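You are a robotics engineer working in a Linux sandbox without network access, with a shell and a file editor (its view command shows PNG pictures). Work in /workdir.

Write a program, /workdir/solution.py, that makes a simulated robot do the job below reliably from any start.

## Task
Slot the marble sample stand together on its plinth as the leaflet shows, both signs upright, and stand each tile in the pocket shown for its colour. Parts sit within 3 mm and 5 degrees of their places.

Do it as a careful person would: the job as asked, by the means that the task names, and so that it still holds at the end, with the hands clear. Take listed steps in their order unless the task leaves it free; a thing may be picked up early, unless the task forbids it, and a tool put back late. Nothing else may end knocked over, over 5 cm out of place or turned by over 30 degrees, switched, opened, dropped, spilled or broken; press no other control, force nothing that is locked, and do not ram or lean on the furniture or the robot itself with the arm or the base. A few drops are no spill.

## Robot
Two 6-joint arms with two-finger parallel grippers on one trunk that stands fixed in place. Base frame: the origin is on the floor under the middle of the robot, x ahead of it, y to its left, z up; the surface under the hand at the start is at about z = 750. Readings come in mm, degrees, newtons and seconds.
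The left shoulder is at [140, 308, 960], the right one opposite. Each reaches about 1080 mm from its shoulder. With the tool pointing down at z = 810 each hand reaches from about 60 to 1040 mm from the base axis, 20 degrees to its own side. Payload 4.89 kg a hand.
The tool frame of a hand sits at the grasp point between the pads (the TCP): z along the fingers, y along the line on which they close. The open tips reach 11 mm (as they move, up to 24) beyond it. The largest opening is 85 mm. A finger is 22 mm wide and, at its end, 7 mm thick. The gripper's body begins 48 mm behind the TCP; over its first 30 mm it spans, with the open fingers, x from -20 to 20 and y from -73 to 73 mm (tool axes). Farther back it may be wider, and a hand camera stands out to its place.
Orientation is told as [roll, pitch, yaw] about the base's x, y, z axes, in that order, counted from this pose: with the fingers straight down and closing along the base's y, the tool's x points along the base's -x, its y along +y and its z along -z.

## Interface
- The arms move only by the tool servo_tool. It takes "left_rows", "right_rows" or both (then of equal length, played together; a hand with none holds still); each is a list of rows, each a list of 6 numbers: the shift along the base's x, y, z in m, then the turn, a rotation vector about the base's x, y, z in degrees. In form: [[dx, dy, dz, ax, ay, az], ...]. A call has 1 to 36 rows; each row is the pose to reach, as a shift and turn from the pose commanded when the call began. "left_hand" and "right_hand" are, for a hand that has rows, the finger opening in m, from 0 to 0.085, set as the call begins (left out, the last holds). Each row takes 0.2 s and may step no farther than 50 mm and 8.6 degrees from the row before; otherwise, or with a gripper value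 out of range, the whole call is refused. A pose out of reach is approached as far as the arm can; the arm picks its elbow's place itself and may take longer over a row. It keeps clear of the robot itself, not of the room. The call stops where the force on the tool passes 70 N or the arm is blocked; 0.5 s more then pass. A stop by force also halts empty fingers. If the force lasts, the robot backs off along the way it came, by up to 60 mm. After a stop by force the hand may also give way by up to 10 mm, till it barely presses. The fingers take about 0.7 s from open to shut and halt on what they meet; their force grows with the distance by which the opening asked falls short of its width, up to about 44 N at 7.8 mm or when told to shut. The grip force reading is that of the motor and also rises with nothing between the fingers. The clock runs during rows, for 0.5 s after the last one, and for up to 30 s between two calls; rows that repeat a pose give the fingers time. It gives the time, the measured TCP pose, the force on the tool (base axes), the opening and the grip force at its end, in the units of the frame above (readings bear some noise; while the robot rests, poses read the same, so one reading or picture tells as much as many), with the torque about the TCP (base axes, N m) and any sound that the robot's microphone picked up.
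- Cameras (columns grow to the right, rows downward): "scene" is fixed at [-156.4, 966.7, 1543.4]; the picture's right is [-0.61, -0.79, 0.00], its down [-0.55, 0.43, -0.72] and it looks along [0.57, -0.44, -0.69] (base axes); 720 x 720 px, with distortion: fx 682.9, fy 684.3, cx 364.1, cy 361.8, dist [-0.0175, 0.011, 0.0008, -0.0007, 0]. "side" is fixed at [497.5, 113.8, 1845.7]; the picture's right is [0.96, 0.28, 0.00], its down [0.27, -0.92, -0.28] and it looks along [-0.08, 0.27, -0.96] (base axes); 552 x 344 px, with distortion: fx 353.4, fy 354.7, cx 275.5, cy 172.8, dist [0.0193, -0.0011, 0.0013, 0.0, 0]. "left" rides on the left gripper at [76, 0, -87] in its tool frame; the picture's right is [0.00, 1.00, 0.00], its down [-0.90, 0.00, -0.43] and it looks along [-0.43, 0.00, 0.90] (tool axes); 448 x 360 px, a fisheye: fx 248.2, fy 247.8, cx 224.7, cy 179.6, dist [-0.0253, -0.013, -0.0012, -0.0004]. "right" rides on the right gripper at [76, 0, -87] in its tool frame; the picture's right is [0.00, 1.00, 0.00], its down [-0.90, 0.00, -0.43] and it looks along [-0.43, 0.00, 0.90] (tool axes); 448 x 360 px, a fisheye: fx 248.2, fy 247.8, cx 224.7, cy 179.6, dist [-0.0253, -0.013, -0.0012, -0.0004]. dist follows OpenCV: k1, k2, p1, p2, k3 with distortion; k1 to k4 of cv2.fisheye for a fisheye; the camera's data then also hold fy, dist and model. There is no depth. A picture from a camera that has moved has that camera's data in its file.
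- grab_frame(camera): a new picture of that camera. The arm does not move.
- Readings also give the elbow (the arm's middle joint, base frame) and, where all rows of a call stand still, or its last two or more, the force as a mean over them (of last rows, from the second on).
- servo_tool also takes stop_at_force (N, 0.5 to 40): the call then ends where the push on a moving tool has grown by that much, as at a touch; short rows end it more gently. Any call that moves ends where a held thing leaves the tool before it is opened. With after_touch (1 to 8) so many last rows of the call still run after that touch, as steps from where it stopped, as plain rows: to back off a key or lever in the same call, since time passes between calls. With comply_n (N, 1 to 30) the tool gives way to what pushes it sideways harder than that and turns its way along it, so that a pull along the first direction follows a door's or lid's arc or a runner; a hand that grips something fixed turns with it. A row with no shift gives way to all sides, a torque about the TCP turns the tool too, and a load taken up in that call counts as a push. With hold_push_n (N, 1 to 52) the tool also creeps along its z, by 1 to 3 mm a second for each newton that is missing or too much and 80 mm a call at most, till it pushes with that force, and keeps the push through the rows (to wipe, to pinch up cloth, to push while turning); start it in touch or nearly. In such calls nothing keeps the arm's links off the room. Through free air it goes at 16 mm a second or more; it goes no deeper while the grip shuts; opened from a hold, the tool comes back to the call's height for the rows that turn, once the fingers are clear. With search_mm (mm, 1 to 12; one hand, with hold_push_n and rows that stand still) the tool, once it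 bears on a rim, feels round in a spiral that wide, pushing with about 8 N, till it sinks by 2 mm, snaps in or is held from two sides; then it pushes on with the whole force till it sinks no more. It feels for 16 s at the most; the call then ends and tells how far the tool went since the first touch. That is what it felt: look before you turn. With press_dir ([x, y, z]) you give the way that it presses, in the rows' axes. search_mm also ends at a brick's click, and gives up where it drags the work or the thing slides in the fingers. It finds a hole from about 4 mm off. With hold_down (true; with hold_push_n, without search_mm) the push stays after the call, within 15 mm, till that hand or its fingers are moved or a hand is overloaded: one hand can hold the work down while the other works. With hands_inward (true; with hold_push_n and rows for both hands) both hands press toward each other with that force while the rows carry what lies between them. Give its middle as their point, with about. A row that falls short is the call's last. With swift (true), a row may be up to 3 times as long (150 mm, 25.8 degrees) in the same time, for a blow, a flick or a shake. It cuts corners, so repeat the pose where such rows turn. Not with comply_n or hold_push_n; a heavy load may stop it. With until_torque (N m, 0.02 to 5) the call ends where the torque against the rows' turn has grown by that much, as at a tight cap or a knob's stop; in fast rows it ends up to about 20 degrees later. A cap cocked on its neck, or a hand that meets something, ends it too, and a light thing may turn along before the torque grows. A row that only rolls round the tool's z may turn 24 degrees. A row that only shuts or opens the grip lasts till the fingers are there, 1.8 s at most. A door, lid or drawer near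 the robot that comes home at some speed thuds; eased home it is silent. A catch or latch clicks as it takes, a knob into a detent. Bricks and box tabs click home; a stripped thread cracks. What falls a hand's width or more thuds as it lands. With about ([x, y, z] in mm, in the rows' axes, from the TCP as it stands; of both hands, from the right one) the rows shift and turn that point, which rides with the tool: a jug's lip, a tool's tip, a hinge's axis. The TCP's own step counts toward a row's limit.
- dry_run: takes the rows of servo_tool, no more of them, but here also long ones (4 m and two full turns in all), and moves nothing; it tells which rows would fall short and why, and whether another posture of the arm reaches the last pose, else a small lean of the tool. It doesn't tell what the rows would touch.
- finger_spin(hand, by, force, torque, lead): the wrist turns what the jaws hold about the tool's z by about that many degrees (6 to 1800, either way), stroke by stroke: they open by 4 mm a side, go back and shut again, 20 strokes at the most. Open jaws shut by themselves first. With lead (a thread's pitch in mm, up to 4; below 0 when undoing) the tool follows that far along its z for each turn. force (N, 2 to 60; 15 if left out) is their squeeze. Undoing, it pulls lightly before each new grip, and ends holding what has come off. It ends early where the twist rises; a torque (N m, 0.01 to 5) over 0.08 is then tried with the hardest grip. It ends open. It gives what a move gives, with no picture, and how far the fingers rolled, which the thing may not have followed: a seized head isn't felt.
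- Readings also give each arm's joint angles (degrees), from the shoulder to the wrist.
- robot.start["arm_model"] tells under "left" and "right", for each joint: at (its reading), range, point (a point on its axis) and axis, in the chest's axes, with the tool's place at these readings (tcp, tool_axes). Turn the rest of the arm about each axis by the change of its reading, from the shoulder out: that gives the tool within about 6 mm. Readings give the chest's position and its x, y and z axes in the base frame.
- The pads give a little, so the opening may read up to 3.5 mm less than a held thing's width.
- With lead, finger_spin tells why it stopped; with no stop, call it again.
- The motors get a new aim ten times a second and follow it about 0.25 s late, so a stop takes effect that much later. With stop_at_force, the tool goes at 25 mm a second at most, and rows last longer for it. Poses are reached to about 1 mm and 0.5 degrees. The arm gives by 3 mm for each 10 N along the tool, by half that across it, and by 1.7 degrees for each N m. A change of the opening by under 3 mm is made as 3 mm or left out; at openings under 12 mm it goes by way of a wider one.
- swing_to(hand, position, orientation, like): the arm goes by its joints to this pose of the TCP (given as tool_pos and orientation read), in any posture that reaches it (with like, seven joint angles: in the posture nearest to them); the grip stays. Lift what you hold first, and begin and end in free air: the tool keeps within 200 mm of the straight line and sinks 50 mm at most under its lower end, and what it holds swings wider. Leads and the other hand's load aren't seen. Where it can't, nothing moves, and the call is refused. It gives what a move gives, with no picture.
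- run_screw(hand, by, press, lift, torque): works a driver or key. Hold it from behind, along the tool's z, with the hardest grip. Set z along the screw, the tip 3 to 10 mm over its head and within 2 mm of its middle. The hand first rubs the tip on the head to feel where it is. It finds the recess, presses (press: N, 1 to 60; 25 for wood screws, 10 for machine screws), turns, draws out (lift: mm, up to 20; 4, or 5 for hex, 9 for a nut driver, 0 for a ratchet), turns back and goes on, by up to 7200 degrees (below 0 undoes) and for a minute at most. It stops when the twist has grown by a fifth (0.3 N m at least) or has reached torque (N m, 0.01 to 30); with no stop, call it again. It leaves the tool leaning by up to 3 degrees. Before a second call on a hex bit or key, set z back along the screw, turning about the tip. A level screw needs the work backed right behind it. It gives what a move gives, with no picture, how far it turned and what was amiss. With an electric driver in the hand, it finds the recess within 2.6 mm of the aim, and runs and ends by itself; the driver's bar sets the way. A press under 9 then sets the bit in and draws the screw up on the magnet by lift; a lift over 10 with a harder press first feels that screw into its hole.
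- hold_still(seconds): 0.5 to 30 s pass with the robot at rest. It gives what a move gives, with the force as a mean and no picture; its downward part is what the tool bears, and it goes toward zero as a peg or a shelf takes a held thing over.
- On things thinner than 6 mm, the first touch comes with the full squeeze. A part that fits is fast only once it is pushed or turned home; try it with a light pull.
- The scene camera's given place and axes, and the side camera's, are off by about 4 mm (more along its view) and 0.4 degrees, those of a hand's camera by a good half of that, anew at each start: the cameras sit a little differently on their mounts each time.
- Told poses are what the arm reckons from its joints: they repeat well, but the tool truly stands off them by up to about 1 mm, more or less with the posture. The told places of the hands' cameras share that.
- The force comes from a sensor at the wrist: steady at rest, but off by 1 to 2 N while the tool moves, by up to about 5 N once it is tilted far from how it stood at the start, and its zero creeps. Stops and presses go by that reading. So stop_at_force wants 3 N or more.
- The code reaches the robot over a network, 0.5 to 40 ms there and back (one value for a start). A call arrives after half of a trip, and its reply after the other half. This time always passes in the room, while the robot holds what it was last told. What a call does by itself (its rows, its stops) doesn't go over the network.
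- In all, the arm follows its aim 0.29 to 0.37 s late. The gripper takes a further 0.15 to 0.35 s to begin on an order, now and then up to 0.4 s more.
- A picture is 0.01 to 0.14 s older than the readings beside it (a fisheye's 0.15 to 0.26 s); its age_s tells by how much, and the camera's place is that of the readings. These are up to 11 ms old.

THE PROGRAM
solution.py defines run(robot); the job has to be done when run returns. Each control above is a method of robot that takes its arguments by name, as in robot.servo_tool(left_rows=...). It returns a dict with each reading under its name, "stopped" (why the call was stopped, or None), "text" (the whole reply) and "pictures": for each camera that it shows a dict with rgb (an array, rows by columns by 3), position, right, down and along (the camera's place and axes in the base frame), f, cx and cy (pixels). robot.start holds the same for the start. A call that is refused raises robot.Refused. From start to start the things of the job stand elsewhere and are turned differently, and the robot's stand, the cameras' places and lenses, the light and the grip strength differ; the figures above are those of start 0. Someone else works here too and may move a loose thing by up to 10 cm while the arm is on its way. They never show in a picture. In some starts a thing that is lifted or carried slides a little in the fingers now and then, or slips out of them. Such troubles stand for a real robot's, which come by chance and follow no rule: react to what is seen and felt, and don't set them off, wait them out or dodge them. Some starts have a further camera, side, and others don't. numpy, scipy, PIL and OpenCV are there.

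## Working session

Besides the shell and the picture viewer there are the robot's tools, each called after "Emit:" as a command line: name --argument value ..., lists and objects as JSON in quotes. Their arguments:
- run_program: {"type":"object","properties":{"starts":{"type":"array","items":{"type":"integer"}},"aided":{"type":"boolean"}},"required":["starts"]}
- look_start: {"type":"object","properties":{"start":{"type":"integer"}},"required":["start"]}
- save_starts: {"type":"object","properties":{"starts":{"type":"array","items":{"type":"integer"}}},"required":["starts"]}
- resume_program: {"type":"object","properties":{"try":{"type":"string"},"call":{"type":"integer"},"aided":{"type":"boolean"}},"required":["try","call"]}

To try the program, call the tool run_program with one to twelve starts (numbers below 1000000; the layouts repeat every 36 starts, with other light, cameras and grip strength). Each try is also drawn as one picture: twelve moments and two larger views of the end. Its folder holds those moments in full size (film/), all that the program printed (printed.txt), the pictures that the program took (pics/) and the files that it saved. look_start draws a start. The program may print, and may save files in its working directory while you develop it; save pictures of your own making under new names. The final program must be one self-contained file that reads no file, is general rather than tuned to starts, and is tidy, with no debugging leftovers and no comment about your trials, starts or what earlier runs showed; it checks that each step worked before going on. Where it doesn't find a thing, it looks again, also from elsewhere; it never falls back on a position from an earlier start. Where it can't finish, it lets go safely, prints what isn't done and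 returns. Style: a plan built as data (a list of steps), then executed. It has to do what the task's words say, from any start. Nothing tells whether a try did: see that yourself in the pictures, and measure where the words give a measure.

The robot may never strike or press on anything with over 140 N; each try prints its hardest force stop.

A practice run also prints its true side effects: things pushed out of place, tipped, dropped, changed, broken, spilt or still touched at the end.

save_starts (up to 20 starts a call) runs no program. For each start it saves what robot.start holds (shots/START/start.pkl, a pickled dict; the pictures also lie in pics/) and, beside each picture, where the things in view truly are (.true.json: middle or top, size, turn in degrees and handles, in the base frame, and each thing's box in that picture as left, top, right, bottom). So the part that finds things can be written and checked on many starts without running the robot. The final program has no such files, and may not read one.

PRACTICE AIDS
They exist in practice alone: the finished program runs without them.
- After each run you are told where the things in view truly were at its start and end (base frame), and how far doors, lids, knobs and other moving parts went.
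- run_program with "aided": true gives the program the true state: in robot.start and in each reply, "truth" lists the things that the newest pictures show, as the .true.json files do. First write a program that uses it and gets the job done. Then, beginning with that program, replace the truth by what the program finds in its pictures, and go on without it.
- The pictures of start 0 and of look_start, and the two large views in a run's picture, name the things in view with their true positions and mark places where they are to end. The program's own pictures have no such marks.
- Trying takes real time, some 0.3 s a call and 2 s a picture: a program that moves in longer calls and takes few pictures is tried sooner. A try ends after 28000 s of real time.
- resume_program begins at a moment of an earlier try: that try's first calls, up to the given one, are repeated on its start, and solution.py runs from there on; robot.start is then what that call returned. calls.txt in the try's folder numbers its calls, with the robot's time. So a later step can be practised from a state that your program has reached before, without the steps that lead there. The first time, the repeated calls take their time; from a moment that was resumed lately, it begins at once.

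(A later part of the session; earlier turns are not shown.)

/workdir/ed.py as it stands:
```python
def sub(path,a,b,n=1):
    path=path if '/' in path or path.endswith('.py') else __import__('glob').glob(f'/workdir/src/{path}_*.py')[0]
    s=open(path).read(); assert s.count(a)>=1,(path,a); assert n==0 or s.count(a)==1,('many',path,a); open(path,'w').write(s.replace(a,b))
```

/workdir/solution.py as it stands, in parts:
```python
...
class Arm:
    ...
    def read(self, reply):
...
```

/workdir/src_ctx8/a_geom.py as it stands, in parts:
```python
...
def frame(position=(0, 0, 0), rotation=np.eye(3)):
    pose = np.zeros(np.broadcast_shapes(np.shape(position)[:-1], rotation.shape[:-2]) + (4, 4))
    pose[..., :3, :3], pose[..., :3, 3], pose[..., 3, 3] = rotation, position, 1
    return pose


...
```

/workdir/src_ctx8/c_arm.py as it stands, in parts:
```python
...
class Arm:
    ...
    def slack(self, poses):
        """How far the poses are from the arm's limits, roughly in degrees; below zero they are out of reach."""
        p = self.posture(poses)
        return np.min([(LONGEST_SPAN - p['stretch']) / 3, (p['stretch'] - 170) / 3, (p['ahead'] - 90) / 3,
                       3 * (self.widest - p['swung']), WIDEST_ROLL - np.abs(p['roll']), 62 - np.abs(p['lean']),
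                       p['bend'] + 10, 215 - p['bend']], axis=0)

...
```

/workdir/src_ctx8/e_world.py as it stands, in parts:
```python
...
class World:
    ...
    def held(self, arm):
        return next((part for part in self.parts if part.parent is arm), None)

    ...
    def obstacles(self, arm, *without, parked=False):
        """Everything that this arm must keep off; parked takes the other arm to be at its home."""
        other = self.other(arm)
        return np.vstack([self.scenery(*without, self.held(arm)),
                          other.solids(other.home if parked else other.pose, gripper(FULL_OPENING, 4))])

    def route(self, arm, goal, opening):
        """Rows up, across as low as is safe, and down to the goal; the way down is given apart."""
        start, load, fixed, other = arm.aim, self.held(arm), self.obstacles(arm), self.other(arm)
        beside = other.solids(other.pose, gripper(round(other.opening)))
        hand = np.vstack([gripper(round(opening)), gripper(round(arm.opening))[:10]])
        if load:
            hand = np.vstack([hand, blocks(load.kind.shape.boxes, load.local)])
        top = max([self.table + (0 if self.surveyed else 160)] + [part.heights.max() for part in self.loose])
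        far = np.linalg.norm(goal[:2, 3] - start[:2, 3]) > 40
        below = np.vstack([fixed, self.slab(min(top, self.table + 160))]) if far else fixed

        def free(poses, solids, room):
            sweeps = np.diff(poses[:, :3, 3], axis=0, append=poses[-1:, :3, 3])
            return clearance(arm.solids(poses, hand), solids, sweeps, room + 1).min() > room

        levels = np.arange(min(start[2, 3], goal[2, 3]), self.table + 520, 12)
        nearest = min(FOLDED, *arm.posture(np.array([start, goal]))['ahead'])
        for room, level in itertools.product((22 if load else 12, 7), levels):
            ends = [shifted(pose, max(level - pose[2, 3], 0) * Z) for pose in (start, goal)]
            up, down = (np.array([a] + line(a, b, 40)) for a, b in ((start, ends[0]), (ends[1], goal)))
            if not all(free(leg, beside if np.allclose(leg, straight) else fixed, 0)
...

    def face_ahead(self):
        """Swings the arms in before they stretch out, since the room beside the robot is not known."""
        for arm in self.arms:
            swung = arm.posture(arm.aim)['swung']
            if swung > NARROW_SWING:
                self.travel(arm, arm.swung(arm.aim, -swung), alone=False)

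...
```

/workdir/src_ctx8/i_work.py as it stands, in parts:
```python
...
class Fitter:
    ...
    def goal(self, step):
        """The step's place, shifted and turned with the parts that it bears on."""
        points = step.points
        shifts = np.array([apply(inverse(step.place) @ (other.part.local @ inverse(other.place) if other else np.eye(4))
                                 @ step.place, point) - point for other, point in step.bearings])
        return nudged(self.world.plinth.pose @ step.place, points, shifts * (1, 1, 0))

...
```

```bash
cd /workdir && cat _p.py && cat _r.py && cat _d.py && cat build.py
```

```text
# _p.py RUN WHAT N START... : executor on a kinematic mock. WHAT = all (whole plan) or a word of a step's label (that part lies flat at N random places)
from _d import *
run,what,N=int(sys.argv[1]),sys.argv[2],int(sys.argv[3])
for s in map(int,sys.argv[4:]):
    if what=='all':
        w,L,f,plan,rb=setup(run,s,0)
        for st in plan: f.fit(st); f.notes.append('|')
        f.withdraw(); print(s,''.join(f.notes),f'{rb.t:.0f}s',flush=True); continue
    rng=np.random.default_rng(s)
    for n in range(N):
        i=rng.choice([k for k,st in enumerate(make_plan(COLOURS)) if what in st.label]); w,L,f,plan,rb=setup(run,s,i); step=plan[i]
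        part=next(p for p in w.loose if p.kind is step.kind); a,b=part.centre,(w.plinth.pose@step.place)[:3,3]; part.local=None
        rest=min(part.kind.rests,key=lambda r:apply(r,part.kind.shape.centre)[2]+rng.random()*2)
        for _ in range(5000):
            xy=a+(b-a)*rng.random()+rng.normal(size=3)*35; z=rng.choice([0,12,20]); g=Thing('g',part.kind,frame((*xy[:2],750+z+.1),turn(rng.uniform(0,360)*Z))@rest)
            F=w.scenery()
            if clearance(g.solids,F)>-.3 and clearance(beam(g.centre-Z,g.centre,20,20,X)[None],F,-(g.centre[2]-750-z+1)*Z)<0: break
        else: continue
        part.put(g.pose); where=f1(apply(inverse(w.plinth.pose),g.centre).round())
        try: f.fit(step); r='ok'
        except (KeyError,Trouble) as e: r='FAIL'
        print(s,step.label,where,' '.join(f.notes),r,flush=True)
# _r.py RUN START STEP : the state at the end of a run's stuck phase (view k+1 or end); why the route to the stage fails
from _d import *
def why(w,a,goal,o):
    load=w.held(a); hand=np.vstack([gripper(round(o)),gripper(round(a.opening))[:10]]+([blocks(load.kind.shape.boxes,load.local)] if load else [])); fixed=w.obstacles(a); b=w.other(a)
    names=['table']+sum([[t.name]*len(t.solids) for t in w.things if t is not load],[]); names+=['otherarm']*(len(fixed)-len(names))
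    for n,T in (('start',a.aim),('goal',goal)):
        p=a.posture(T); print(n,T[:3,3].round(),T[:3,2].round(2),{k:round(float(p[k])) for k in('ahead','stretch','swung','bend','lean','roll')},a.slack(T).round(1))
    for level in (max(a.aim[2,3],goal[2,3]),1050,1150):
        ends=[shifted(pose,max(level-pose[2,3],0)*Z) for pose in (a.aim,goal)]
        for lw in (0,1):
            P=a.within_reach(np.array([ends[0]]+swing(*ends,lw))); p=a.posture(P); j=a.slack(P).argmin(); S=a.solids(P,hand)
            c=[clearance(S,f[None],limit=40).min() for f in fixed]; m=int(np.argmin(c))
            print(round(level),lw,len(P),'slack',a.slack(P).min().round(1),'at',j,{k:round(float(p[k][j])) for k in('stretch','bend','lean','roll')},'droll',np.abs(np.diff(p['roll'])).max().round(),names[m],round(c[m]))
if __name__=='__main__':
    run,s,i=map(int,sys.argv[1:4]); w,L=load(run,s); end=L['end']; w.keep_to_work(); plan=make_plan(COLOURS)
    for step,j in zip(plan,L['steps'][i]['fitted']): step.part=w.parts[j]
    print([(a.name,a.aim[:3,3].round(),w.held(a) and w.held(a).name) for a in w.arms])
    f=Fitter(w,Scout(w)); part,t=f.choose(plan[i]); a=t.arm; print(t.cost,t.final,t.onward is not None,t.target[:3,3].round())
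    why(w,a,shifted(t.target@inverse(part.local),10*Z),a.opening)
# _d.py RUN START:VIEW:STEP ... : mock executor from the state stored with a view
from mock import *
World.look=lambda s,a:None
World.inspect=lambda *a,**k:None
for n in ('confirm','follow_held','follow_stand','fit_stand','find_missing'): setattr(Scout,n,lambda *a:None)
Scout.seated=Scout.look_closely=lambda *a:True
def setup(run,s,i,k=None):
    w,L=load(run,s); rb=Mock(s); w.robot=rb; st=L['steps'][i]; restore(w,st['state'] if k is None else L['views'][k]['state']); plan=make_plan(COLOURS); w.keep_to_work()
    for step,j in zip(plan,st['fitted']): step.part=w.parts[j]
    for a in w.arms: a.robot=rb; a.pose=a.aim=rb.arms[a.name].pose=a.pose; rb.rep[a.name+'_tool_pos']=a.pose[:3,3]; rb.rep[a.name+'_orientation']=Rotation.from_matrix(a.pose[:3,:3]@TOOL_DOWN).as_euler('xyz',degrees=True)
    f=Fitter(w,Scout(w)); old=rb.servo_tool; f.notes=[]
    def sv(**k):
        r=old(**k); h='left' if 'left_rows' in k else 'right'
        if h+'_hand' in k and not any(k[h+'_rows'][0]) and len(k[h+'_rows'])==1 and 1000*k[h+'_hand']<f.w: r[h+'_grip_width']=rb.rep[h+'_grip_width']=f.w
        return r
    rb.servo_tool=sv; oc=f.choose; os_=f.seize
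    def choose(step):
        t0=time.time()
        try: p,t=oc(step)
        except Stuck: f.notes.append('STUCK'); raise KeyError
        f.notes.append(('' if p.kind is step.kind else '<'+p.name[:3]+'>')+f"{t.arm.name[0]}{'F' if t.final else 'H' if t.onward else 'S'}{t.cost:.0f}w{t.width:.0f}"+(f"({time.time()-t0:.0f}s)" if time.time()-t0>4 else '')); return p,t
    def seize(part,t,*a): f.w=t.width; return os_(part,t,*a)
    f.choose,f.seize=choose,seize
    return w,L,f,plan,rb
if __name__=='__main__':
  for a in sys.argv[2:]:
    s,k,i=map(int,a.split(':')); w,L,f,plan,rb=setup(int(sys.argv[1]),s,i,k)
    part=[p for p in w.loose if p.kind is plan[i].kind]
    if not part: w_=w; print('unknown'); continue
    try:
        for st in plan[i:]: f.fit(st); f.notes.append('|')
        r='ok'
    except (KeyError,Trouble) as e: r='FAIL'
    print(a,' '.join(f.notes),r,flush=True)
import glob,sys
def source(extra=(),upto='z'):
    fs=[f for f in sorted(glob.glob('/workdir/src/?_*.py')) if f.split('/')[-1][0]<=upto]+list(extra)
    return '\n\n'.join(open(f).read().rstrip()+'\n' for f in fs)
if __name__=='__main__':
    open('/workdir/solution.py','w').write(source(sys.argv[1:]))
```

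```bash
cd /workdir && cat src/f_scout.py
```

```text
# ---------------------------------------------------------------- finding things

LOOSE = np.array([3, 3, 2, 3, 3, 3])
LEVEL = np.array([3, 3, 0.3, 0.05, 0.05, 3])
MOUNTED = np.array([2.5, 2.5, 2.5, 0.25, 0.25, 0.25])
AS_SEEN = np.array([1.5, 1.5, 0.8, 0.15, 0.15, 0.5])
AS_SETTLED = np.array([1, 1, 0.1, 0.05, 0.05, 0.5])
AS_EXPECTED = np.array([0.3, 0.3, 0.1, 0.05, 0.05, 0.2])
GRIPPED = np.array([0.6, 0.3, 0.6, 0.4, 0.5, 0.4])
SEATED = np.array([0.35, 0.35, 0.02, 0.02, 0.02, 0.15])
CONVINCING, PLAUSIBLE, DOUBTFUL = 0.55, 0.45, 0.35
TOO_CLOSE = 90.0
SURFACES = (0, TRAY_TOP - TRAY_SLOT, TRAY_TOP, PLINTH_TOP)
ANY_HEIGHT = 10 * SURFACES + tuple(range(0, 130, 3))


def grid(step, count):
    return [(x, y, 0) for x, y in itertools.product(step * np.arange(-count, count + 1), repeat=2)]


def ring(middle, radius, count):
    return [middle + radius * turn(360 * k / count * Z) @ X for k in range(count)]


def searches(kind, fallen):
    """The attitudes, heights and leans in which to look for a kind of thing; a rail may have toppled off its tray."""
    if fallen:
        return [(kind.rests, SURFACES, 0), (kind.rests, ANY_HEIGHT, 50)]
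    if kind is RAIL:
        return [(kind.rests[:2], kind.levels, 0), (kind.rests[:2], kind.levels, 20)]
    return [(kind.rests[:1], kind.levels, 0)]


class Scout:
    """Finds things in pictures and keeps the world up to date."""

    def __init__(self, world):
        self.world, self.vouched = world, None

    def freedom(self, thing):
        return LOOSE if thing.kind.holds or thing.kind is LEAFLET else LEVEL

    def surroundings(self, thing):
        return [thing] + [other for other in self.world.things if other is not thing and other.near(thing, 150)]

    def judge(self, thing, views, freedom):
        """Fits a guess to the pictures and tells how well they bear it out, from 0 to 1."""
        near = self.surroundings(thing)
        support, length = refine(views, near, {thing: freedom}, (3, 2, 1.5, 1.5))[thing]
        colours, areas = surface(thing, views, near)
        thing.shown = np.median(colours, axis=0)
        return support * length / (length + 30) * np.average(likeness(colours, thing.kind.colour), weights=areas) ** 0.4

    def settle(self, part, views):
        """Fits a loose part to the pictures, resting flat unless they speak against that; gives the merit."""
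        def fit(pose, freedom, bonus):
            part.local = pose
            merit = self.judge(part, views, freedom)
            return merit + bonus, merit, part.local, freedom

        fits = [(part.pose, LOOSE, 0)] + [(flat, LEVEL, 0.12) for flat in self.world.resting(part)]
        _, merit, pose, freedom = max((fit(*start) for start in fits), key=lambda result: result[0])
        along = np.eye(3)[part.kind.shape.size[:2].argmax()]
        fits = [fit(pose @ frame(shift * along), freedom, -0.02) for shift in (-15, -10, -5, 5, 10, 15)
                if part.kind.shape is not TILE_SHAPE]
        _, merit, part.local, _ = max([(merit, merit, pose, freedom)] + fits, key=lambda result: result[0])
        return merit

    def sightings(self, kind, views, around, radius, fallen):
        """Guesses at things of a kind that are not known yet, each with its merit; fallen ones may lie in any way."""
        world, found = self.world, []
        taken = [thing for thing in world.things if thing.kind.colour == kind.colour]
        wide = [(rests, np.add(heights, world.table), lean, (around, radius)) for rests, heights, lean in searches(kind, fallen)]
        narrow = [([max(kind.attitudes, key=lambda rest: rest[2, :3] @ was.pose[2, :3])],
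                   was.heights.min() + np.arange(-14, 25, 2), 12, (was.centre, 40))
                  for part in world.parts if part.kind is kind and not part.known for was in [part.last_seen] if was]
        for rests, heights, lean, where in wide + narrow:
            scored = [pair for rest in rests for pair in Finder(kind, rest, views, heights, world.random, taken, lean).search(*where)]
            guesses = [Thing('guess', kind, pose) for score, pose in sorted(scored, key=lambda pair: -pair[0]) if score > 0.15]
            guesses = [guess for guess in guesses if not world.overlaps(guess, world.things, 8)]
            found += [(self.judge(guess, views, self.freedom(guess)), guess) for guess in guesses[:4 * min(len(rests), 2)]]
        return [(merit, guess) for merit, guess in found
                if not world.overlaps(guess, world.things, 6) and (not fallen or world.bears(guess))]

    def find(self, wanted, regions, fallen=False):
        """Looks for the wanted things that are not known; each region is pictures, a spot and a radius round it."""
        kinds = dict.fromkeys(thing.kind for thing in wanted if not thing.known)
        seen = [sighting for kind in kinds for region in regions for sighting in self.sightings(kind, *region, fallen)]
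        known = {thing: copy.copy(thing) for thing in wanted if thing.known}
        taken = list(known.values())
        for merit, guess in sorted(seen, key=lambda sighting: -sighting[0]):
            places, filled = (sum(thing.kind.shape is guess.kind.shape for thing in group) for group in (wanted, taken))
            needed = PLAUSIBLE if guess.kind in (LEAFLET, *TRAYS) else CONVINCING
            if merit > needed and filled < places and not self.world.overlaps(guess, taken, 6 if fallen else 2.5):
                taken.append(guess)
        if len(taken) > len(known):
            costs = [[colour_gap(guess.shown, thing.kind.colour) ** 2 - (known.get(thing) is guess)
                      if guess.kind.shape is thing.kind.shape else 1e6 for thing in wanted] for guess in taken]
            for thing in wanted:
                thing.local = None
            for i, j in zip(*linear_sum_assignment(costs)):
                wanted[j].local, wanted[j].shown = taken[i].pose, taken[i].shown
            return self.find(wanted, regions, fallen)
        return all(thing.known for thing in wanted)

    def forget_absent(self, things, views):
        """Forgets those of the things that ought to show plainly in the pictures and don't, and gives them."""
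        things = [thing for thing in things if all(np.linalg.norm(view.eye - thing.centre) > TOO_CLOSE for view in views)]
        fits = refine(views, self.world.things, {thing: AS_EXPECTED for thing in things}, (1.5, 1.5)) if things else {}
        absent = [thing for thing in things if fits[thing][0] < 0.2 and fits[thing][1] > 150]
        for thing in absent:
            thing.forget()
        return absent

    def views_of(self, spot, heading, distance=320, slant=0.3, arms=None):
        """Two pictures of a spot, from opposite sides."""
        aside = slant * turn(heading * Z) @ X
        views = [self.world.inspect(spot, distance, arms, sight=unit(sign * aside - Z)) for sign in (-1, 1)]
        return [view for view in views if view]

    def look_closely(self, part, heading=0.0):
        """Fits a loose part to two more pictures, of its faces if it stands; tells whether they bear it out."""
        x, y, z = part.pose[:3, part.kind.shape.size.argmin()]
        close = self.views_of(part.centre, heading if abs(z) > 0.7 else np.degrees(np.arctan2(y, x)), 240, 0.5)
        part.pictures = part.pictures + close
        self.settle(part, part.pictures)
        return self.judge(part, close, AS_SEEN) > PLAUSIBLE

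    def seek(self, around):
        """Looks for lost parts at a spot, then round it, then all over the work; a closer look must bear out each find."""
        world = self.world
        around = np.array([*around[:2], world.table + 20])
        beside = np.array(ring(around, 170, 6))
        spots = [around, around, *beside[world.inland(beside) > -60],
                 *(thing.centre for thing in (*world.trays, world.plinth) if thing.known)]
        heading = world.random.uniform(0, 180)
        for k, spot in enumerate(spots):
            views = self.views_of(spot, heading + 90 * k)
            self.forget_absent(world.loose + [tray for tray in world.trays if tray.known], views)
            lost = [part for part in world.unfitted if not part.known]
            self.find(world.trays, [(views, spot, 250)])
            self.find(world.unfitted, [(views, spot, 250)], fallen=True)
            for part in (part for part in lost if part.known):
                part.pictures = views
                if not self.look_closely(part, heading + 90 * k + 90):
                    part.local = None
                    continue
                for other in world.loose:
                    if other not in lost and other.near(part, 20) and self.judge(other, part.pictures, AS_EXPECTED) < PLAUSIBLE:
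                        other.forget()
                if part.kind in (PLATE, HEADER):
                    self.read_sign(part)
            if world.surveyed:
                return

    def read_sign(self, sign):
        """Settles which edge of a sign is its top: the outline hardly tells, but the lettering is in the upper half."""
        world, (length, thickness, height) = self.world, sign.kind.shape.size
        side = np.sign(sign.pose[:3, 1] @ (world.nearest(sign.centre).base + 1000 * Z - sign.centre))
        view = world.inspect(sign.centre, 190, sight=unit(-side * sign.pose[:3, 1] - 0.7 * Z)) or sign.pictures[-1]
        self.judge(sign, [view], AS_SEEN)
        rows = height * np.array([0.25, 0.3, 0.35, 0.65, 0.7, 0.75])[:, None]
        spots = np.stack(np.broadcast_arrays(length * np.linspace(-0.35, 0.35, 50), side * thickness / 2, rows), axis=-1)
        lower, upper = np.abs(np.diff(view.colours(view.project(apply(sign.pose, spots))).mean(axis=2))).reshape(2, -1).mean(axis=1)
        if lower > upper * (1 + 0.3 * sign.pose[2, 2]):
            sign.local = sign.local @ frame(height * Z, turn(180 * Y))

    def best_fit(self, kind, view, poses, shifts):
        """The pose that suits one picture best, of those reached from some poses with some shifts in their own axes."""
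        guesses = [Thing('guess', kind, pose @ frame(shift)) for pose in poses for shift in shifts]

        def support(guess):
            return refine([view], [guess], {guess: LOOSE}, (3, 2, 1.5, 1.5))[guess][0]

        return max(guesses, key=support).pose

    def adjust(self, views):
        """Fits the cameras' mounts and all that is known to the pictures at once."""
        freedom = {thing: self.freedom(thing) for thing in self.world.things}
        self.world.plinth.local[2, 3] = self.world.table
        refine(views, list(freedom), freedom | {view.camera: MOUNTED / 3 for view in views}, (3, 2, 1.5, 1.5))

    def calibrate(self, arm, views):
        """Finds how the hand's camera sits and what colour cast it has, from its pictures of the plinth."""
        plinth, corners = self.world.plinth, PLINTH.shape.corners
        seen = [inverse(view.pose) @ self.best_fit(PLINTH, view, [plinth.pose], grid(4, 2)) for view in views]
        doubts = np.concatenate([MOUNTED, LEVEL / (10 if self.world.working else 1)])

        def changed(change):
            return [frame(pose[:3, 3] + part[:3], turn(part[3:]) @ pose[:3, :3])
                    for pose, part in zip((CAMERA_MOUNT, plinth.pose), (change * doubts).reshape(2, 6))]

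        def errors(change):
            mount, pose = changed(change)
            misses = [apply(view.tool @ mount @ local, corners) - apply(pose, corners) for view, local in zip(views, seen)]
            return np.concatenate([np.ravel(misses * np.array([1, 1, 0.4])), change])

        arm.camera.local, plinth.local = changed(least_squares(errors, np.zeros(12)).x)
        gain = PLINTH.colour / np.median(surface(plinth, views, [plinth])[0], axis=0).clip(1)
        arm.balance, arm.calibrated = np.clip(gain / gain.mean(), 0.8, 1.25), True
        for view in views:
            view.rgb *= np.float32(arm.balance)

    def overview(self, arm, spot, rolls=(-60, 70), distance=430):
        views = [self.world.inspect(spot, distance, [arm], roll=roll) for roll in rolls]
        return [view for view in views if view]

    def find_plinth(self):
        """Finds the plinth, first where the fixed cameras show it; gives the pictures that the hand took of it."""
        world, pictures = self.world, self.world.robot.start['pictures']
        middle = np.array([600, 0, world.table])
        scored = [pair for name in ('scene', 'side') if name in pictures for pair in
                  Finder(PLINTH, PLINTH.rests[0], [View(pictures[name])], [world.table], world.random).search(middle, 900)[:1]]
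        for spot in [pose[:3, 3] for score, pose in scored if score > 0.25] + [middle + y * Y for y in (0, 350, -350)]:
            arm = world.nearest(spot)
            views = self.overview(arm, spot)
            if any(self.find([world.plinth], [([view], spot, 350)]) for view in views):
                self.calibrate(arm, views)
                world.plinth.local = None
                if self.find([world.plinth], [(views, spot, 350)]):
                    return views
        raise Trouble('the plinth is not to be seen')

    def wooden_patches(self, views):
        """The middles of the two places round the plinth that look most like a tray."""
        steps = np.arange(-560.0, 561, 10)
        offsets = np.stack(np.broadcast_arrays(steps[:, None], steps, TRAY_TOP - PLINTH_TOP / 2), axis=-1)
        wood, seen = np.zeros((2, len(steps), len(steps)))
        for view in views:
            pixels = view.project(self.world.plinth.centre + offsets)
            wood += view.framed(pixels) * likeness(view.colours(pixels), TRAYS[0].colour)
            seen += view.framed(pixels)
        wood = cv2.GaussianBlur(wood / np.maximum(seen, 1), (0, 0), 7) * (np.linalg.norm(offsets, axis=-1) < 440)
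        for _ in TRAYS:
            best = offsets[np.unravel_index(wood.argmax(), wood.shape)]
            wood[np.linalg.norm(offsets - best, axis=-1) < 330] = 0
            yield self.world.plinth.centre + best

    def survey(self):
        """Finds the plinth, the leaflet, the trays and the parts."""
        world = self.world
        world.face_ahead()
        views = self.find_plinth()
        world.keep_to_work()
        centre, regions = world.plinth.centre, []
        for spot in [None, *ring(centre, 130, 4)]:
            views += [] if spot is None else self.overview(world.nearest(centre), spot, [0])
            if self.find([world.leaflet], [(views, centre, 480)]):
                break
        else:
            raise Trouble('the leaflet is not to be seen')
        for spot in sorted(self.wooden_patches(views), key=lambda spot: not world.nearest(spot).calibrated):
            arm = world.nearest(spot)
            if not arm.calibrated:
                own = self.overview(arm, centre)
                self.calibrate(arm, own)
                views += own
            close = self.views_of(spot, 90 + np.degrees(np.arctan2(*(spot - centre)[1::-1])), arms=[arm])
            regions.append((views[:2] + close, spot, 280))
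            views += close
        self.adjust(views)
        self.find(world.parts, regions)
        self.find(world.trays, [(pictures, spot, 120) for pictures, spot, _ in regions])
        for _, spot, _ in regions:
            if not world.surveyed:
                self.seek(spot)
        for arm in sorted(world.working, key=lambda arm: arm is world.nearest(centre)):
            views += self.overview(arm, centre, (75, -75), 215)
        self.adjust(views)
        for part in world.loose:
            part.pictures = [view for view in views if view.framed(view.project(part.centre))]
            self.settle(part, part.pictures)

    def read_leaflet(self):
        """The colours of the tiles in the leaflet's view from above, in rows from the front."""
        world, leaflet, names = self.world, self.world.leaflet, list(TILES)
        cells = CHART_SCALE * np.array([[(x + along, y + SIDE_Y, 0) for along in (-12, -6, 0, 6, 12)]
                                        for y, _ in SEATS for x in POCKETS_X])
        for distance, aside in ((240, 0), (280, 0.3), (280, -0.3), (330, 0)):
            spot = leaflet.pose[:3, 3]
            view = world.inspect(spot, distance, sight=unit(aside * leaflet.pose[:3, 0] - leaflet.pose[:3, 2] - Z))
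            if view is None:
                continue
            found = Finder(LEAFLET, LEAFLET.rests[0], [view], [world.table + LEAFLET_FOOT], world.random).search(leaflet.centre, 150)
            leaflet.put(self.best_fit(LEAFLET, view, [leaflet.pose] + [pose for _, pose in found[:2]], grid(6, 1)))
            colours = np.median(view.colours(view.project(apply(leaflet.pose, cells))), axis=1)
            gaps = np.array([[colour_gap(colour, TILES[name].colour) for name in names] for colour in colours])
            cell, order = linear_sum_assignment(gaps ** 2)
            if np.count_nonzero(gaps.argmin(axis=1) == order) >= 8 and gaps[cell, order].max() < 6:
                return np.take(names, order).reshape(len(SEATS), -1).tolist()
        raise Trouble('the leaflet cannot be read')

    def find_missing(self):
        for part in self.world.unfitted:
            if not part.known and part.last_seen is not None:
                self.seek(part.last_seen.centre)

    def confirm(self, part, views):
        """Fits a loose part to new pictures too, and makes sure from the last one that neither it nor a neighbour has gone."""
        self.settle(part, part.pictures + views)
        self.judge(part, views, AS_SETTLED)
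        gone = self.forget_absent([other for other in self.world.loose if other is not part and other.near(part, 30)], views[-1:])
        support, length = refine(views[-1:], self.surroundings(part), {part: AS_EXPECTED}, (2, 1.5, 1.5))[part]
        if support < DOUBTFUL and (length > 60 or len(views) == 1):
            part.forget()
            gone.append(part)
        if gone:
            raise Changed(f'the {gone[-1].name} is not where it was')

    def fit_stand(self, views, pose):
        """Fits the plinth, from this pose on, and the parts on it to the pictures; tells how well they match."""
        world = self.world
        world.plinth.local = frame((*pose[:2, 3], world.table), turn(np.degrees(np.arctan2(*pose[1::-1, 0])) * Z))
        fits = refine(views, world.things, {world.plinth: AS_SEEN} | {part: SEATED for part in world.fitted})
        supports, lengths = np.transpose([fits[thing] for thing in (world.plinth, *world.fitted)])
        return supports @ lengths / (lengths.sum() + 30)

    def follow_stand(self, view):
        """Fits the stand to the picture; if it does not show there, it is looked for from above."""
        world, plinth = self.world, self.world.plinth
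        before, layout = plinth.pose, [part.local for part in world.fitted]

        def merit(views, pose):
            for part, local in zip(world.fitted, layout):
                part.local = local
            return self.fit_stand(views, pose)

        if merit([view], before) > DOUBTFUL or self.vouched == len(layout):
            return
        views = self.views_of(plinth.centre, world.random.uniform(0, 180))
        found = Finder(PLINTH, PLINTH.rests[0], views, [world.table], world.random).search(plinth.centre, 200)
        guesses = [before @ frame(shift) for shift in grid(6, 1)] + [pose @ turned for _, pose in found
                                                                     for turned in (np.eye(4), frame(rotation=turn(180 * Z)))]
        if merit(views, max(guesses, key=lambda pose: merit(views, pose))) < DOUBTFUL:
            plinth.local = before
        if max(gap(plinth.pose, before)) < 3:
            self.vouched = len(layout)
        raise Changed('the stand did not show where it was expected')

    def follow_held(self, view, part):
        """Fits the held part to the picture: as it was gripped, unless it shows clearly that it has slid or swung."""
        gripped, pads, near = part.local, frame((0, 0, tip_reach(part.parent.holding) - 10)), self.surroundings(part)
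        down = -part.parent.pose[2, :3] * (1, 0, 1)
        ways = np.array([[*4 * down, 0, 0, 0], [*np.cross(pads[:3, 3], np.radians(2 * Y)), *2 * Y]])
        part.shown = np.median(surface(part, [view], near)[0], axis=0).clip(1)

        def fit(pose, freedom, radii):
            part.local = pose
            support, length = refine([view], near, {part: freedom}, radii)[part]
            distance, angle = gap(part.local @ inverse(gripped) @ pads, pads)
            return support * length / (length + 30) - 0.006 * distance - 0.012 * angle, part.local

        slides = [shifted(pads, slide * down) @ frame(rotation=turn(angle * Y)) @ inverse(pads) @ gripped
                  for slide, angle in itertools.product((-5, 0, 5, 10, 15), (-10, -5, 0, 5, 10))]
        loose, slid = max((fit(pose, np.diag(GRIPPED ** 2) + ways.T @ ways, (7, 4, 2, 1.5, 1.5)) for pose in slides),
                          key=lambda pair: pair[0])
        firm, part.local = fit(gripped, GRIPPED, (3, 2, 1.5, 1.5))
        if loose > max(firm + 0.08, 0.4):
            part.local = slid
        return max(loose, firm)

    def check_seat(self, step, views):
        """Whether the step's part shows at its place rather than caught on a rim; None if neither is sure."""
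        world, part, expected, fits = self.world, step.part, step.part.local, []
        for rises in [(0, 0)] + [ends for rim in step.rims for ends in ((rim, rim), (0, rim), (rim, 0))]:
            part.local = nudged(expected, step.points, np.outer(rises, Z))
            merit = self.judge(part, views, LOOSE / 2)
            distance, angle = gap(*(pose @ frame(part.kind.shape.centre) for pose in (part.local, step.place)))
            fits.append((merit, distance < 2.5 and angle < 4))
        merit, seated = max(fits, key=lambda fit: fit[0] + 0.06 * fit[1])
        part.local = expected
        if seated and merit > DOUBTFUL:
            self.fit_stand(views, world.plinth.pose)
            return True
        return False if merit > CONVINCING else None

    def seated(self, step, view=None):
        """Checks a part that has been let go, from other sides if need be; one that is not seated has to be found again."""
        world, part, verdicts = self.world, step.part, []
        face = part.pose[:3, part.kind.shape.size.argmin()]
        face = face * np.sign(face @ (part.centre - world.nearest(part.centre).base))
        looks = (world.inspect(part.centre, 220, sight=unit(turn(angle * Z) @ face * 0.7 - Z)) for angle in (0, 180, 60))
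        for view in filter(None, itertools.chain([view], looks)):
            self.follow_stand(view)
            verdicts.append(self.check_seat(step, [view]))
            if verdicts[-1] or verdicts.count(False) == 2:
                break
        if not any(verdicts):
            part.forget()
        return any(verdicts)
```

```bash
cd /workdir && time python _p.py 15 plate 3 18 2>&1 | tail -30; cat /tmp/q.py
```

```text
the brass plate: the right arm finds no free way
18 the brass plate (-25.0 -36.0 23.0) lH19w26 rS8w5 lF1w5 ok
the brass plate: the right arm finds no free way
18 the brass plate (51.0 52.0 23.0) lH19w26 rS8w5 lF1w5 ok
the brass plate: the right arm finds no way back
the brass plate: the right arm finds no way back
the brass plate: the right arm finds no way back
the brass plate: the right arm finds no way back
the brass plate: the right arm finds no way back
the brass plate: the right arm finds no way back
the brass plate: the right arm finds no way back
the brass plate: the right arm finds no way back
the brass plate: the right arm finds no way back
the brass plate: the right arm finds no way back
the brass plate: the right arm finds no way back
the brass plate: the right arm finds no way back
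the brass plate: the right arm finds no way back
the brass plate: the right arm finds no way back
the brass plate: the right arm finds no way back
the brass plate: the right arm finds no way back
the brass plate: the right arm finds no way back
the brass plate: the right arm finds no way back
the brass plate: the right arm finds no way back
the brass plate: the right arm finds no way back
the brass plate: the right arm finds no way back
the brass plate: the right arm finds no way back
the brass plate: the right arm finds no way back
18 the brass plate (122.0 66.0 23.0) lH18w26 lF1w5 lF1w5 lF1w5 lF1w5 lF1w5 lF1w5 lF1w5 lF1w5 lF1w5 lF1w5 lF1w5 lF1w5 lF1w5 lF1w5 lF1w5 lF1w5 lF1w5 lF1w5 lF1w5 lF1w5 lF1w5 lF1w5 lF1w5 FAIL
import sys; sys.path.insert(0,'/workdir')
from _r import *
orig=World.route; seen=[]
def route(w,a,goal,o):
    r=orig(w,a,goal,o)
    if r is None and (a.name,tuple(goal[:3,3].round(-1))) not in seen:
        seen.append((a.name,tuple(goal[:3,3].round(-1)))); b=w.other(a); B=b.solids(b.pose,gripper(85,4)); H=gripper(20)
        for level in (850,950,1050):
            ends=[shifted(pose,max(level-pose[2,3],0)*Z) for pose in (a.aim,goal)]; P=a.within_reach(np.array([ends[0]]+swing(*ends,0))); S=a.solids(P,H)
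            C=np.array([[clearance(S[:,i:i+1],B[j:j+1],limit=60) for j in range(len(B))] for i in range(S.shape[1])]); i,j,k=np.unravel_index(C.argmin(),C.shape)
            print(level,'own',i-S.shape[1],'other',j-len(B),'row',k,len(P),C.min().round(),S[k,i,0].round(),B[j,0].round(), 'scene',clearance(S,w.scenery(w.held(a)),limit=60).min().round())
    return r
World.route=route
exec(open('/workdir/_p.py').read())
real	0m17.460s
user	0m16.913s
sys	0m0.536s
```

```bash
cd /workdir && python - <<'EOF'
from ed import sub
sub('src/e_world.py','''    def route(self, arm, goal, opening):
        """Rows up, across as low as is safe, and down to the goal; the way down is given apart."""
        start, load, fixed, other = arm.aim, self.held(arm), self.obstacles(arm), self.other(arm)
''','''    def direct_route(self, arm, start, goal, opening):
        """Rows up, across as low as is safe, and down to the goal; the way down is given apart."""
        load, fixed, other = self.held(arm), self.obstacles(arm), self.other(arm)
''')
sub('src/e_world.py','''    def face_ahead(self):''','''    def route(self, arm, goal, opening):
        """The direct route, or else one that bends away from the trunk halfway."""
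        start, halfway = arm.aim, np.array([*(arm.aim[:2, 3] + goal[:2, 3]) / 2, self.table + 260])
        way = self.direct_route(arm, start, goal, opening)
        for ahead, pose in itertools.product((0, 120, 240), (start, goal)) if way is None else []:
            via = frame(halfway + ahead * X, pose[:3, :3])
            first = arm.slack(via) > 2 and self.direct_route(arm, start, via, opening)
            second = first and self.direct_route(arm, via, goal, opening)
            if second:
                return [first[0] + first[1] + second[0], second[1]]
        return way

    def face_ahead(self):''')
EOF
time python _p.py 15 plate 3 18 2>&1 | tail -30 | uniq -c
```

```text
      1 18 the brass plate (-25.0 -36.0 23.0) lH19w26 lF1w5 ok
      1 18 the brass plate (51.0 52.0 23.0) lH19w26 lF1w5 ok
      1 18 the brass plate (122.0 66.0 23.0) lH18w26 lF1w5 ok
real	0m10.345s
user	0m9.819s
sys	0m0.524s
```

```bash
cd /workdir && ls -d tries/* 2>/dev/null | head -3; ls | head -80; ls -d */015_* 2>/dev/null
```

```text
_a.py
_b.py
_c.py
_cf.py
_col.py
_col2.py
_d.py
_h.py
_k.py
_m.py
_p.py
_r.py
_s.py
_v.py
base.py
build.py
dev_drop.py
dev_log.py
dev_run.py
dev_survey.py
dev_x.py
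ed.py
env.sh
lib.py
m1.pkl
m1.py
m2.py
m3.py
m4.py
m5.py
m6.py
meas.py
mock.py
moved.py
nt.sh
ov.py
ovh.py
pics
planes.py
raw.py
runs
shots
show.py
signs.py
solution.py
src
src_ctx4
src_ctx5
src_ctx6
src_ctx7
src_ctx8
start0
t1.py
tb.sh
tr.py
v
runs/015_start10
runs/015_start12
runs/015_start13
runs/015_start15
runs/015_start16
runs/015_start18
runs/015_start20
runs/015_start21
runs/015_start22
runs/015_start4
runs/015_start6
runs/015_start8
```

```bash
cd /workdir && (time python _p.py 15 all 0 4 6 8 10 12 13 > /tmp/a1.txt 2>&1 &  time python _p.py 15 all 0 15 16 18 20 21 22 > /tmp/a2.txt 2>&1; wait); cat /tmp/a1.txt /tmp/a2.txt | cut -c1-260
```

```text
4 lF1w5|lF0w10|lF0w10|lF1w22|lF0w22|lF0w22|lF0w6|lF0w54|lF0w54|lF5w54|lF0w54|lF0w54|lF5w54|lF0w54|lF0w54|lF5w54| 387s
6 lF1w5|lF0w10|lF0w10|lF1w22|lF0w22|lF0w22|lF0w6|lF0w54|lF0w54|lF5w54|lF0w54|lF0w54|lF5w54|lF0w54|lF0w54|lF5w54| 420s
8 lF1w5|lF0w10|lF0w10|lF1w22|lF0w22|lF0w22|lF0w6|lF0w54|lF0w54|lF5w54|lF0w54|lF0w54|lF5w54|lF0w54|lF0w54|lF5w54| 403s
10 lF1w5|lF0w10|lF0w10|lF1w22|lF0w22|lF1w22|lF0w6|lF0w54|lF0w54|lF5w54|lF0w54|lF0w54|lF5w54|lF0w54|lF0w54|lF5w54| 420s
12 rF1w5|rF0w10|lF3w10|rF1w22|lF0w22|rF3w22|rF0w6|rF0w54|lF0w54|rF5w54|lF1w54|lF2w54|rF5w54|rF0w54|rF0w54|lS9w54(4s)rF5w54| 493s
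13 rF1w5|rF0w10|lF3w10|rF1w22|lF0w22|lF2w22|rF0w6|rF0w54|lF0w54|rF5w54|lF1w54|lF2w54|rF5w54|rF0w54|rF0w54|lS9w54(4s)lF5w54| 491s
15 lF1w5|lF0w10|lF0w10|lF1w22|lF0w22|lF0w22|lF0w6|lF0w54|lF0w54|lF5w54|lF0w54|lF0w54|lF5w54|lF0w54|lF0w54|lF5w54| 403s
16 lF1w5|rF1w10|lF3w10|lF1w22|rF0w22|lF0w22|lF0w6|rF1w54|lF0w54|lF5w54|lF1w54|lF1w54|lF5w54|lF0w54|lF0w54|lF11w54| 446s
18 lF1w5|lF0w10|lF1w10|lF1w22|lF0w22|lS11w25lF4w22|lF0w6|lF0w54|lF0w54|lF5w54|lF0w54|lF0w54|lF5w54|lF0w54|lF0w54|lF5w54| 488s
Traceback (most recent call last):
  File "/workdir/_p.py", line 6, in <module>
    w,L,f,plan,rb=setup(run,s,0)
                  ~~~~~^^^^^^^^^
  File "/workdir/_d.py", line 8, in setup
    w,L=load(run,s); rb=Mock(s); w.robot=rb; st=L['steps'][i]; restore(w,st['state'] if k is None else L['views'][k]['state']); plan=make_plan(COLOURS); w.keep_to_work()
                                                ~~~~~~~~~~^^^
IndexError: list index out of range
real	0m40.591s
user	0m39.950s
sys	0m0.289s

real	1m14.809s
user	1m13.412s
sys	0m0.593s
```

```bash
cd /workdir && time python _d.py 17 33:15:0 34:82:6 2>&1 | cut -c1-400; cat dev_drop.py; cat dev_run.py; cat dev_log.py
```

```text
33:15:0 lH18w26 lF1w5 | lF0w10 | lF0w10 | lF1w22 | lF0w22 | lF0w22 | lF0w6 | lF0w54 | lF0w54 | lF5w54 | lF0w54 | lF0w54 | lF5w54 | lF0w54 | lF0w54 | lF5w54 | ok
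34:82:6 lH20w50 lF1w6 | lF1w54 | lF1w54 | lF5w54 | lF0w54 | lF0w54 | lF5w54 | lF0w54 | lF0w54 | lF5w54 | ok
def sabotage(robot):
    """dev only: lets some parts fall in transit"""
    rng = np.random.default_rng(int(abs(robot.start['left_tool_pos'][0] * 1000 + robot.start['right_tool_pos'][1] * 77)))
    todo = {'brass plate': 1, 'header sign': 1, 'side': 1, 'rail': 1} | {f'{c} tile': 1 for c in rng.choice(list(TILES), 3, replace=False)}
    skip = {'side': rng.integers(2), 'rail': rng.integers(3)}
    og, ob, state = Arm.go, Fitter.bring, {}
    def bring(self, part, *a, **k):
        if skip.get(part.name, 0): skip[part.name] -= 1
        elif todo.get(part.name): todo[part.name] -= 1; state['part'] = part
        return ob(self, part, *a, **k)
    def go(self, poses, *a, **k):
        part = state.get('part')
        if part is None or part.parent is not self: return og(self, poses, *a, **k)
        state.clear(); poses = list(poses); n = int(rng.integers(min(3, len(poses) - 1), len(poses)))
        self.play(poses[:n]); at = part.centre; self.play([], self.holding + 14, rest=2); self.play([], 0)
        raise Trouble(f'DEV DROP at {f1(at)}')
    Arm.go, Fitter.bring = go, bring
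    of = Fitter.fit
    def fit(self, step):
        try: of(self, step)
        except Trouble as e:
            print('GAVE UP', e)
            if step.kind in (SIDE, RAIL) or any(self.world.held(a) for a in self.world.arms): raise
            LOG['order'].append(self.world.parts[0])
    Fitter.fit = fit
def spy(cls, name, after):
    old = getattr(cls, name)
    def new(self, *a, **k):
        r = old(self, *a, **k); after(self, r, *a, **k); return r
    setattr(cls, name, new)
def f1(v): return '(' + ' '.join(f'{x:.1f}' for x in np.ravel(v)) + ')'
def dp(a, b):
    d = inverse(a) @ b; return f1(d[:3, 3]) + f1(turn_of(d))
def log(*a): LOG['notes'].append(' '.join(map(str, a)))
def true_error(part):
    T = LOG['views'][-1]['truth']
    key = {'brass plate': 'plate', 'header sign': 'header'}.get(part.name, part.name.split()[0])
    T = [t for t in T or [] if key in t['name']]
    if not T or not part.known: return ''
    t = min(T, key=lambda t: np.linalg.norm(part.centre - t['centre']))
    return 'ERR' + f1((part.centre - t['centre']) @ part.pose[:3, :3]) + f't{t.get("tilt")}/{angle_between(np.abs(part.pose[2, :3]).max() * Z, Z):.0f}'
def watch(robot):
    def stamp(): return f'[{robot.now:.0f}s #{robot.ncalls} v{len(LOG["views"]) - 1}]'
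    global print
    import builtins
    def print(*a):
        log('  !!', stamp(), *a)
        if 'complete' in str(a) or 'Not done' in str(a) or 'Traceback' in str(a): builtins.print(stamp(), *a)
    oi = World.__init__
    def init(self, r): oi(self, r); LOG['world'] = self
    World.__init__ = init
    def chosen(self, r, step):
        part, t = r
        log(stamp(), step.label + ('' if part.kind is step.kind else ' <' + part.name + '>'), t.arm.name[0], 'final' if t.final else 'HAND' if t.onward else 'STAGE', f'c{t.cost:.1f} w{t.width:.0f} drop{t.drop} tip', f1(apply(t.hold, (0, 0, tip_reach(t.width)))), 'way', f1(t.hold[:3, 2]))
        self.cur = step
    spy(Fitter, 'choose', chosen)
    of = Fitter.fit
    def fit(self, step):
        w = self.world; LOG['steps'].append(dict(call=robot.ncalls, label=step.label, state=snapshot(w), fitted=[w.parts.index(p) for p in LOG['order']]))
        self.cur = step; of(self, step); LOG['order'].append(step.part)
    Fitter.fit = fit
    spy(Scout, 'read_leaflet', lambda self, r: (LOG.update(colours=r), log(stamp(), 'surveyed', [t.name for t in (*self.world.trays, *self.world.parts) if not t.known])))
    spy(Scout, 'seek', lambda self, r, around: log('  ', stamp(), 'seek', [p.name for p in (*self.world.trays, *self.world.parts) if not p.known]))
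    oj = Scout.judge
    def judge(self, *a): r = oj(self, *a); self.merits = getattr(self, 'merits', [])[-12:] + [r]; return r
    Scout.judge = judge
    oc = Scout.confirm
    def confirm(self, part, views):
        before = part.pose
        try: oc(self, part, views)
        finally:
            if part.known: log('  ', stamp(), f'confirm {self.merits[-1]:.2f}', dp(before, part.pose), f'z{part.heights.min() - 750:.1f} tilt{angle_between(np.abs(part.pose[2, :3]).max() * Z, Z):.1f}', true_error(part))
            else: log('  ', stamp(), f'confirm {self.merits[-1]:.2f} gone')
    Scout.confirm = confirm
    spy(Fitter, 'pick', lambda self, r, part, t: log('  ', stamp(), f'held w{t.arm.opening:.1f} F', f1(t.arm.force)))
    oh = Scout.follow_held
    def follow_held(self, view, part):
        a = part.local; e = true_error(part); r = oh(self, view, part); d = part.local @ inverse(a)
        log('  ', stamp(), f'in hand {r:.2f}', f1(d[:3, 3]) + f1(turn_of(d)), e if max(gap(d, np.eye(4))) > 1 else '', true_error(part)); return r
    Scout.follow_held = follow_held
    ofs = Scout.fit_stand
    def fit_stand(self, views, pose):
        r = ofs(self, views, pose); log('        ', stamp(), f'stand {r:.2f}', dp(pose, self.world.plinth.pose)); return r
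    Scout.fit_stand = fit_stand
    def res(self, r, arm, unloaded, points):
        part = self.world.held(arm); g = self.goal(self.cur)
        log('     ', stamp(), f'give {r:.1f} F', f1(arm.force - unloaded[0]), 'M', f1(10 * (arm.moment - unloaded[1])), 'at', f1(apply(inverse(g) @ part.pose, self.cur.points) - self.cur.points))
    spy(Fitter, 'resisted', res)
    def checked(self, r, step, views):
        n = 1 + 3 * len(step.rims); part = step.part
        log('  ', stamp(), f'seat {step.label} {r} {self.merits[-n]:.2f}/{max(self.merits[-n:]):.2f}', dp(self.world.plinth.pose @ step.place, part.pose), true_error(part))
    spy(Scout, 'check_seat', checked)
    spy(Fitter, 'hand_over', lambda self, r, part, t: log('  ', stamp(), f'handed w{t.onward.arm.opening:.1f} F', f1(t.onward.arm.force)))
    ors = Scout.read_sign
    def read_sign(self, sign):
        a = sign.pose; ors(self, sign); log('  ', stamp(), 'read_sign', dp(a, sign.pose))
    Scout.read_sign = read_sign
    if 'sabotage' in globals(): sabotage(robot)
real_run = run
def run(robot):
    instrument(robot); watch(robot); LOG['steps'], LOG['order'] = [], []
    try: real_run(robot)
    except Exception:
        import traceback; print(traceback.format_exc()[-700:])
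    finally:
        w = LOG.pop('world'); LOG.pop('order'); dump(robot, w); open('notes.txt', 'w').write('\n'.join(LOG['notes']) + '\n')
import pickle, time
LOG = dict(views=[], notes=[])
def instrument(robot):
    """keeps every picture with the world's state, and the robot's time"""
    robot.now = 0.0
    servo = robot.servo_tool
    def servo2(**k):
        r = servo(**k); robot.now = r.get('time', 0); robot.last = r; robot.ncalls += 1
        if r['stopped']: LOG['notes'].append(f'   [{robot.now:.0f}s #{robot.ncalls}] stopped: {r["stopped"]}')
        return r
    robot.ncalls = 0
    robot.servo_tool = servo2
    def look(self, arm):
        r = robot.grab_frame(camera=arm.name); p = r['pictures'][arm.name]; robot.ncalls += 1
        LOG['views'].append(dict(hand=arm.name, pose=arm.pose, opening=arm.opening, pic=p, t=robot.now, call=robot.ncalls, state=snapshot(self), truth=r.get('truth')))
        v = View(p, arm); v.number = len(LOG['views']) - 1
        return v
    World.look = look
def snapshot(w):
    every = [w.plinth, w.leaflet, *w.trays, *w.parts]
    return dict(things=[(None if t.local is None else t.local.copy(), None if t.parent is None else t.parent.name) for t in every],
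                arms=[(a.camera.local.copy(), a.balance.copy(), a.calibrated, a.pose.copy(), a.aim.copy(), a.opening) for a in w.arms])
def dump(robot, w):
    LOG['end'] = snapshot(w); LOG['start'] = robot.start
    pickle.dump(LOG, open('log.pkl', 'wb'))
real	0m28.868s
user	0m28.124s
sys	0m0.586s
```

```bash
cd /workdir && python build.py dev_log.py dev_drop.py dev_run.py && python -c "import ast;ast.parse(open('solution.py').read())"
```

```text
(no output)
```

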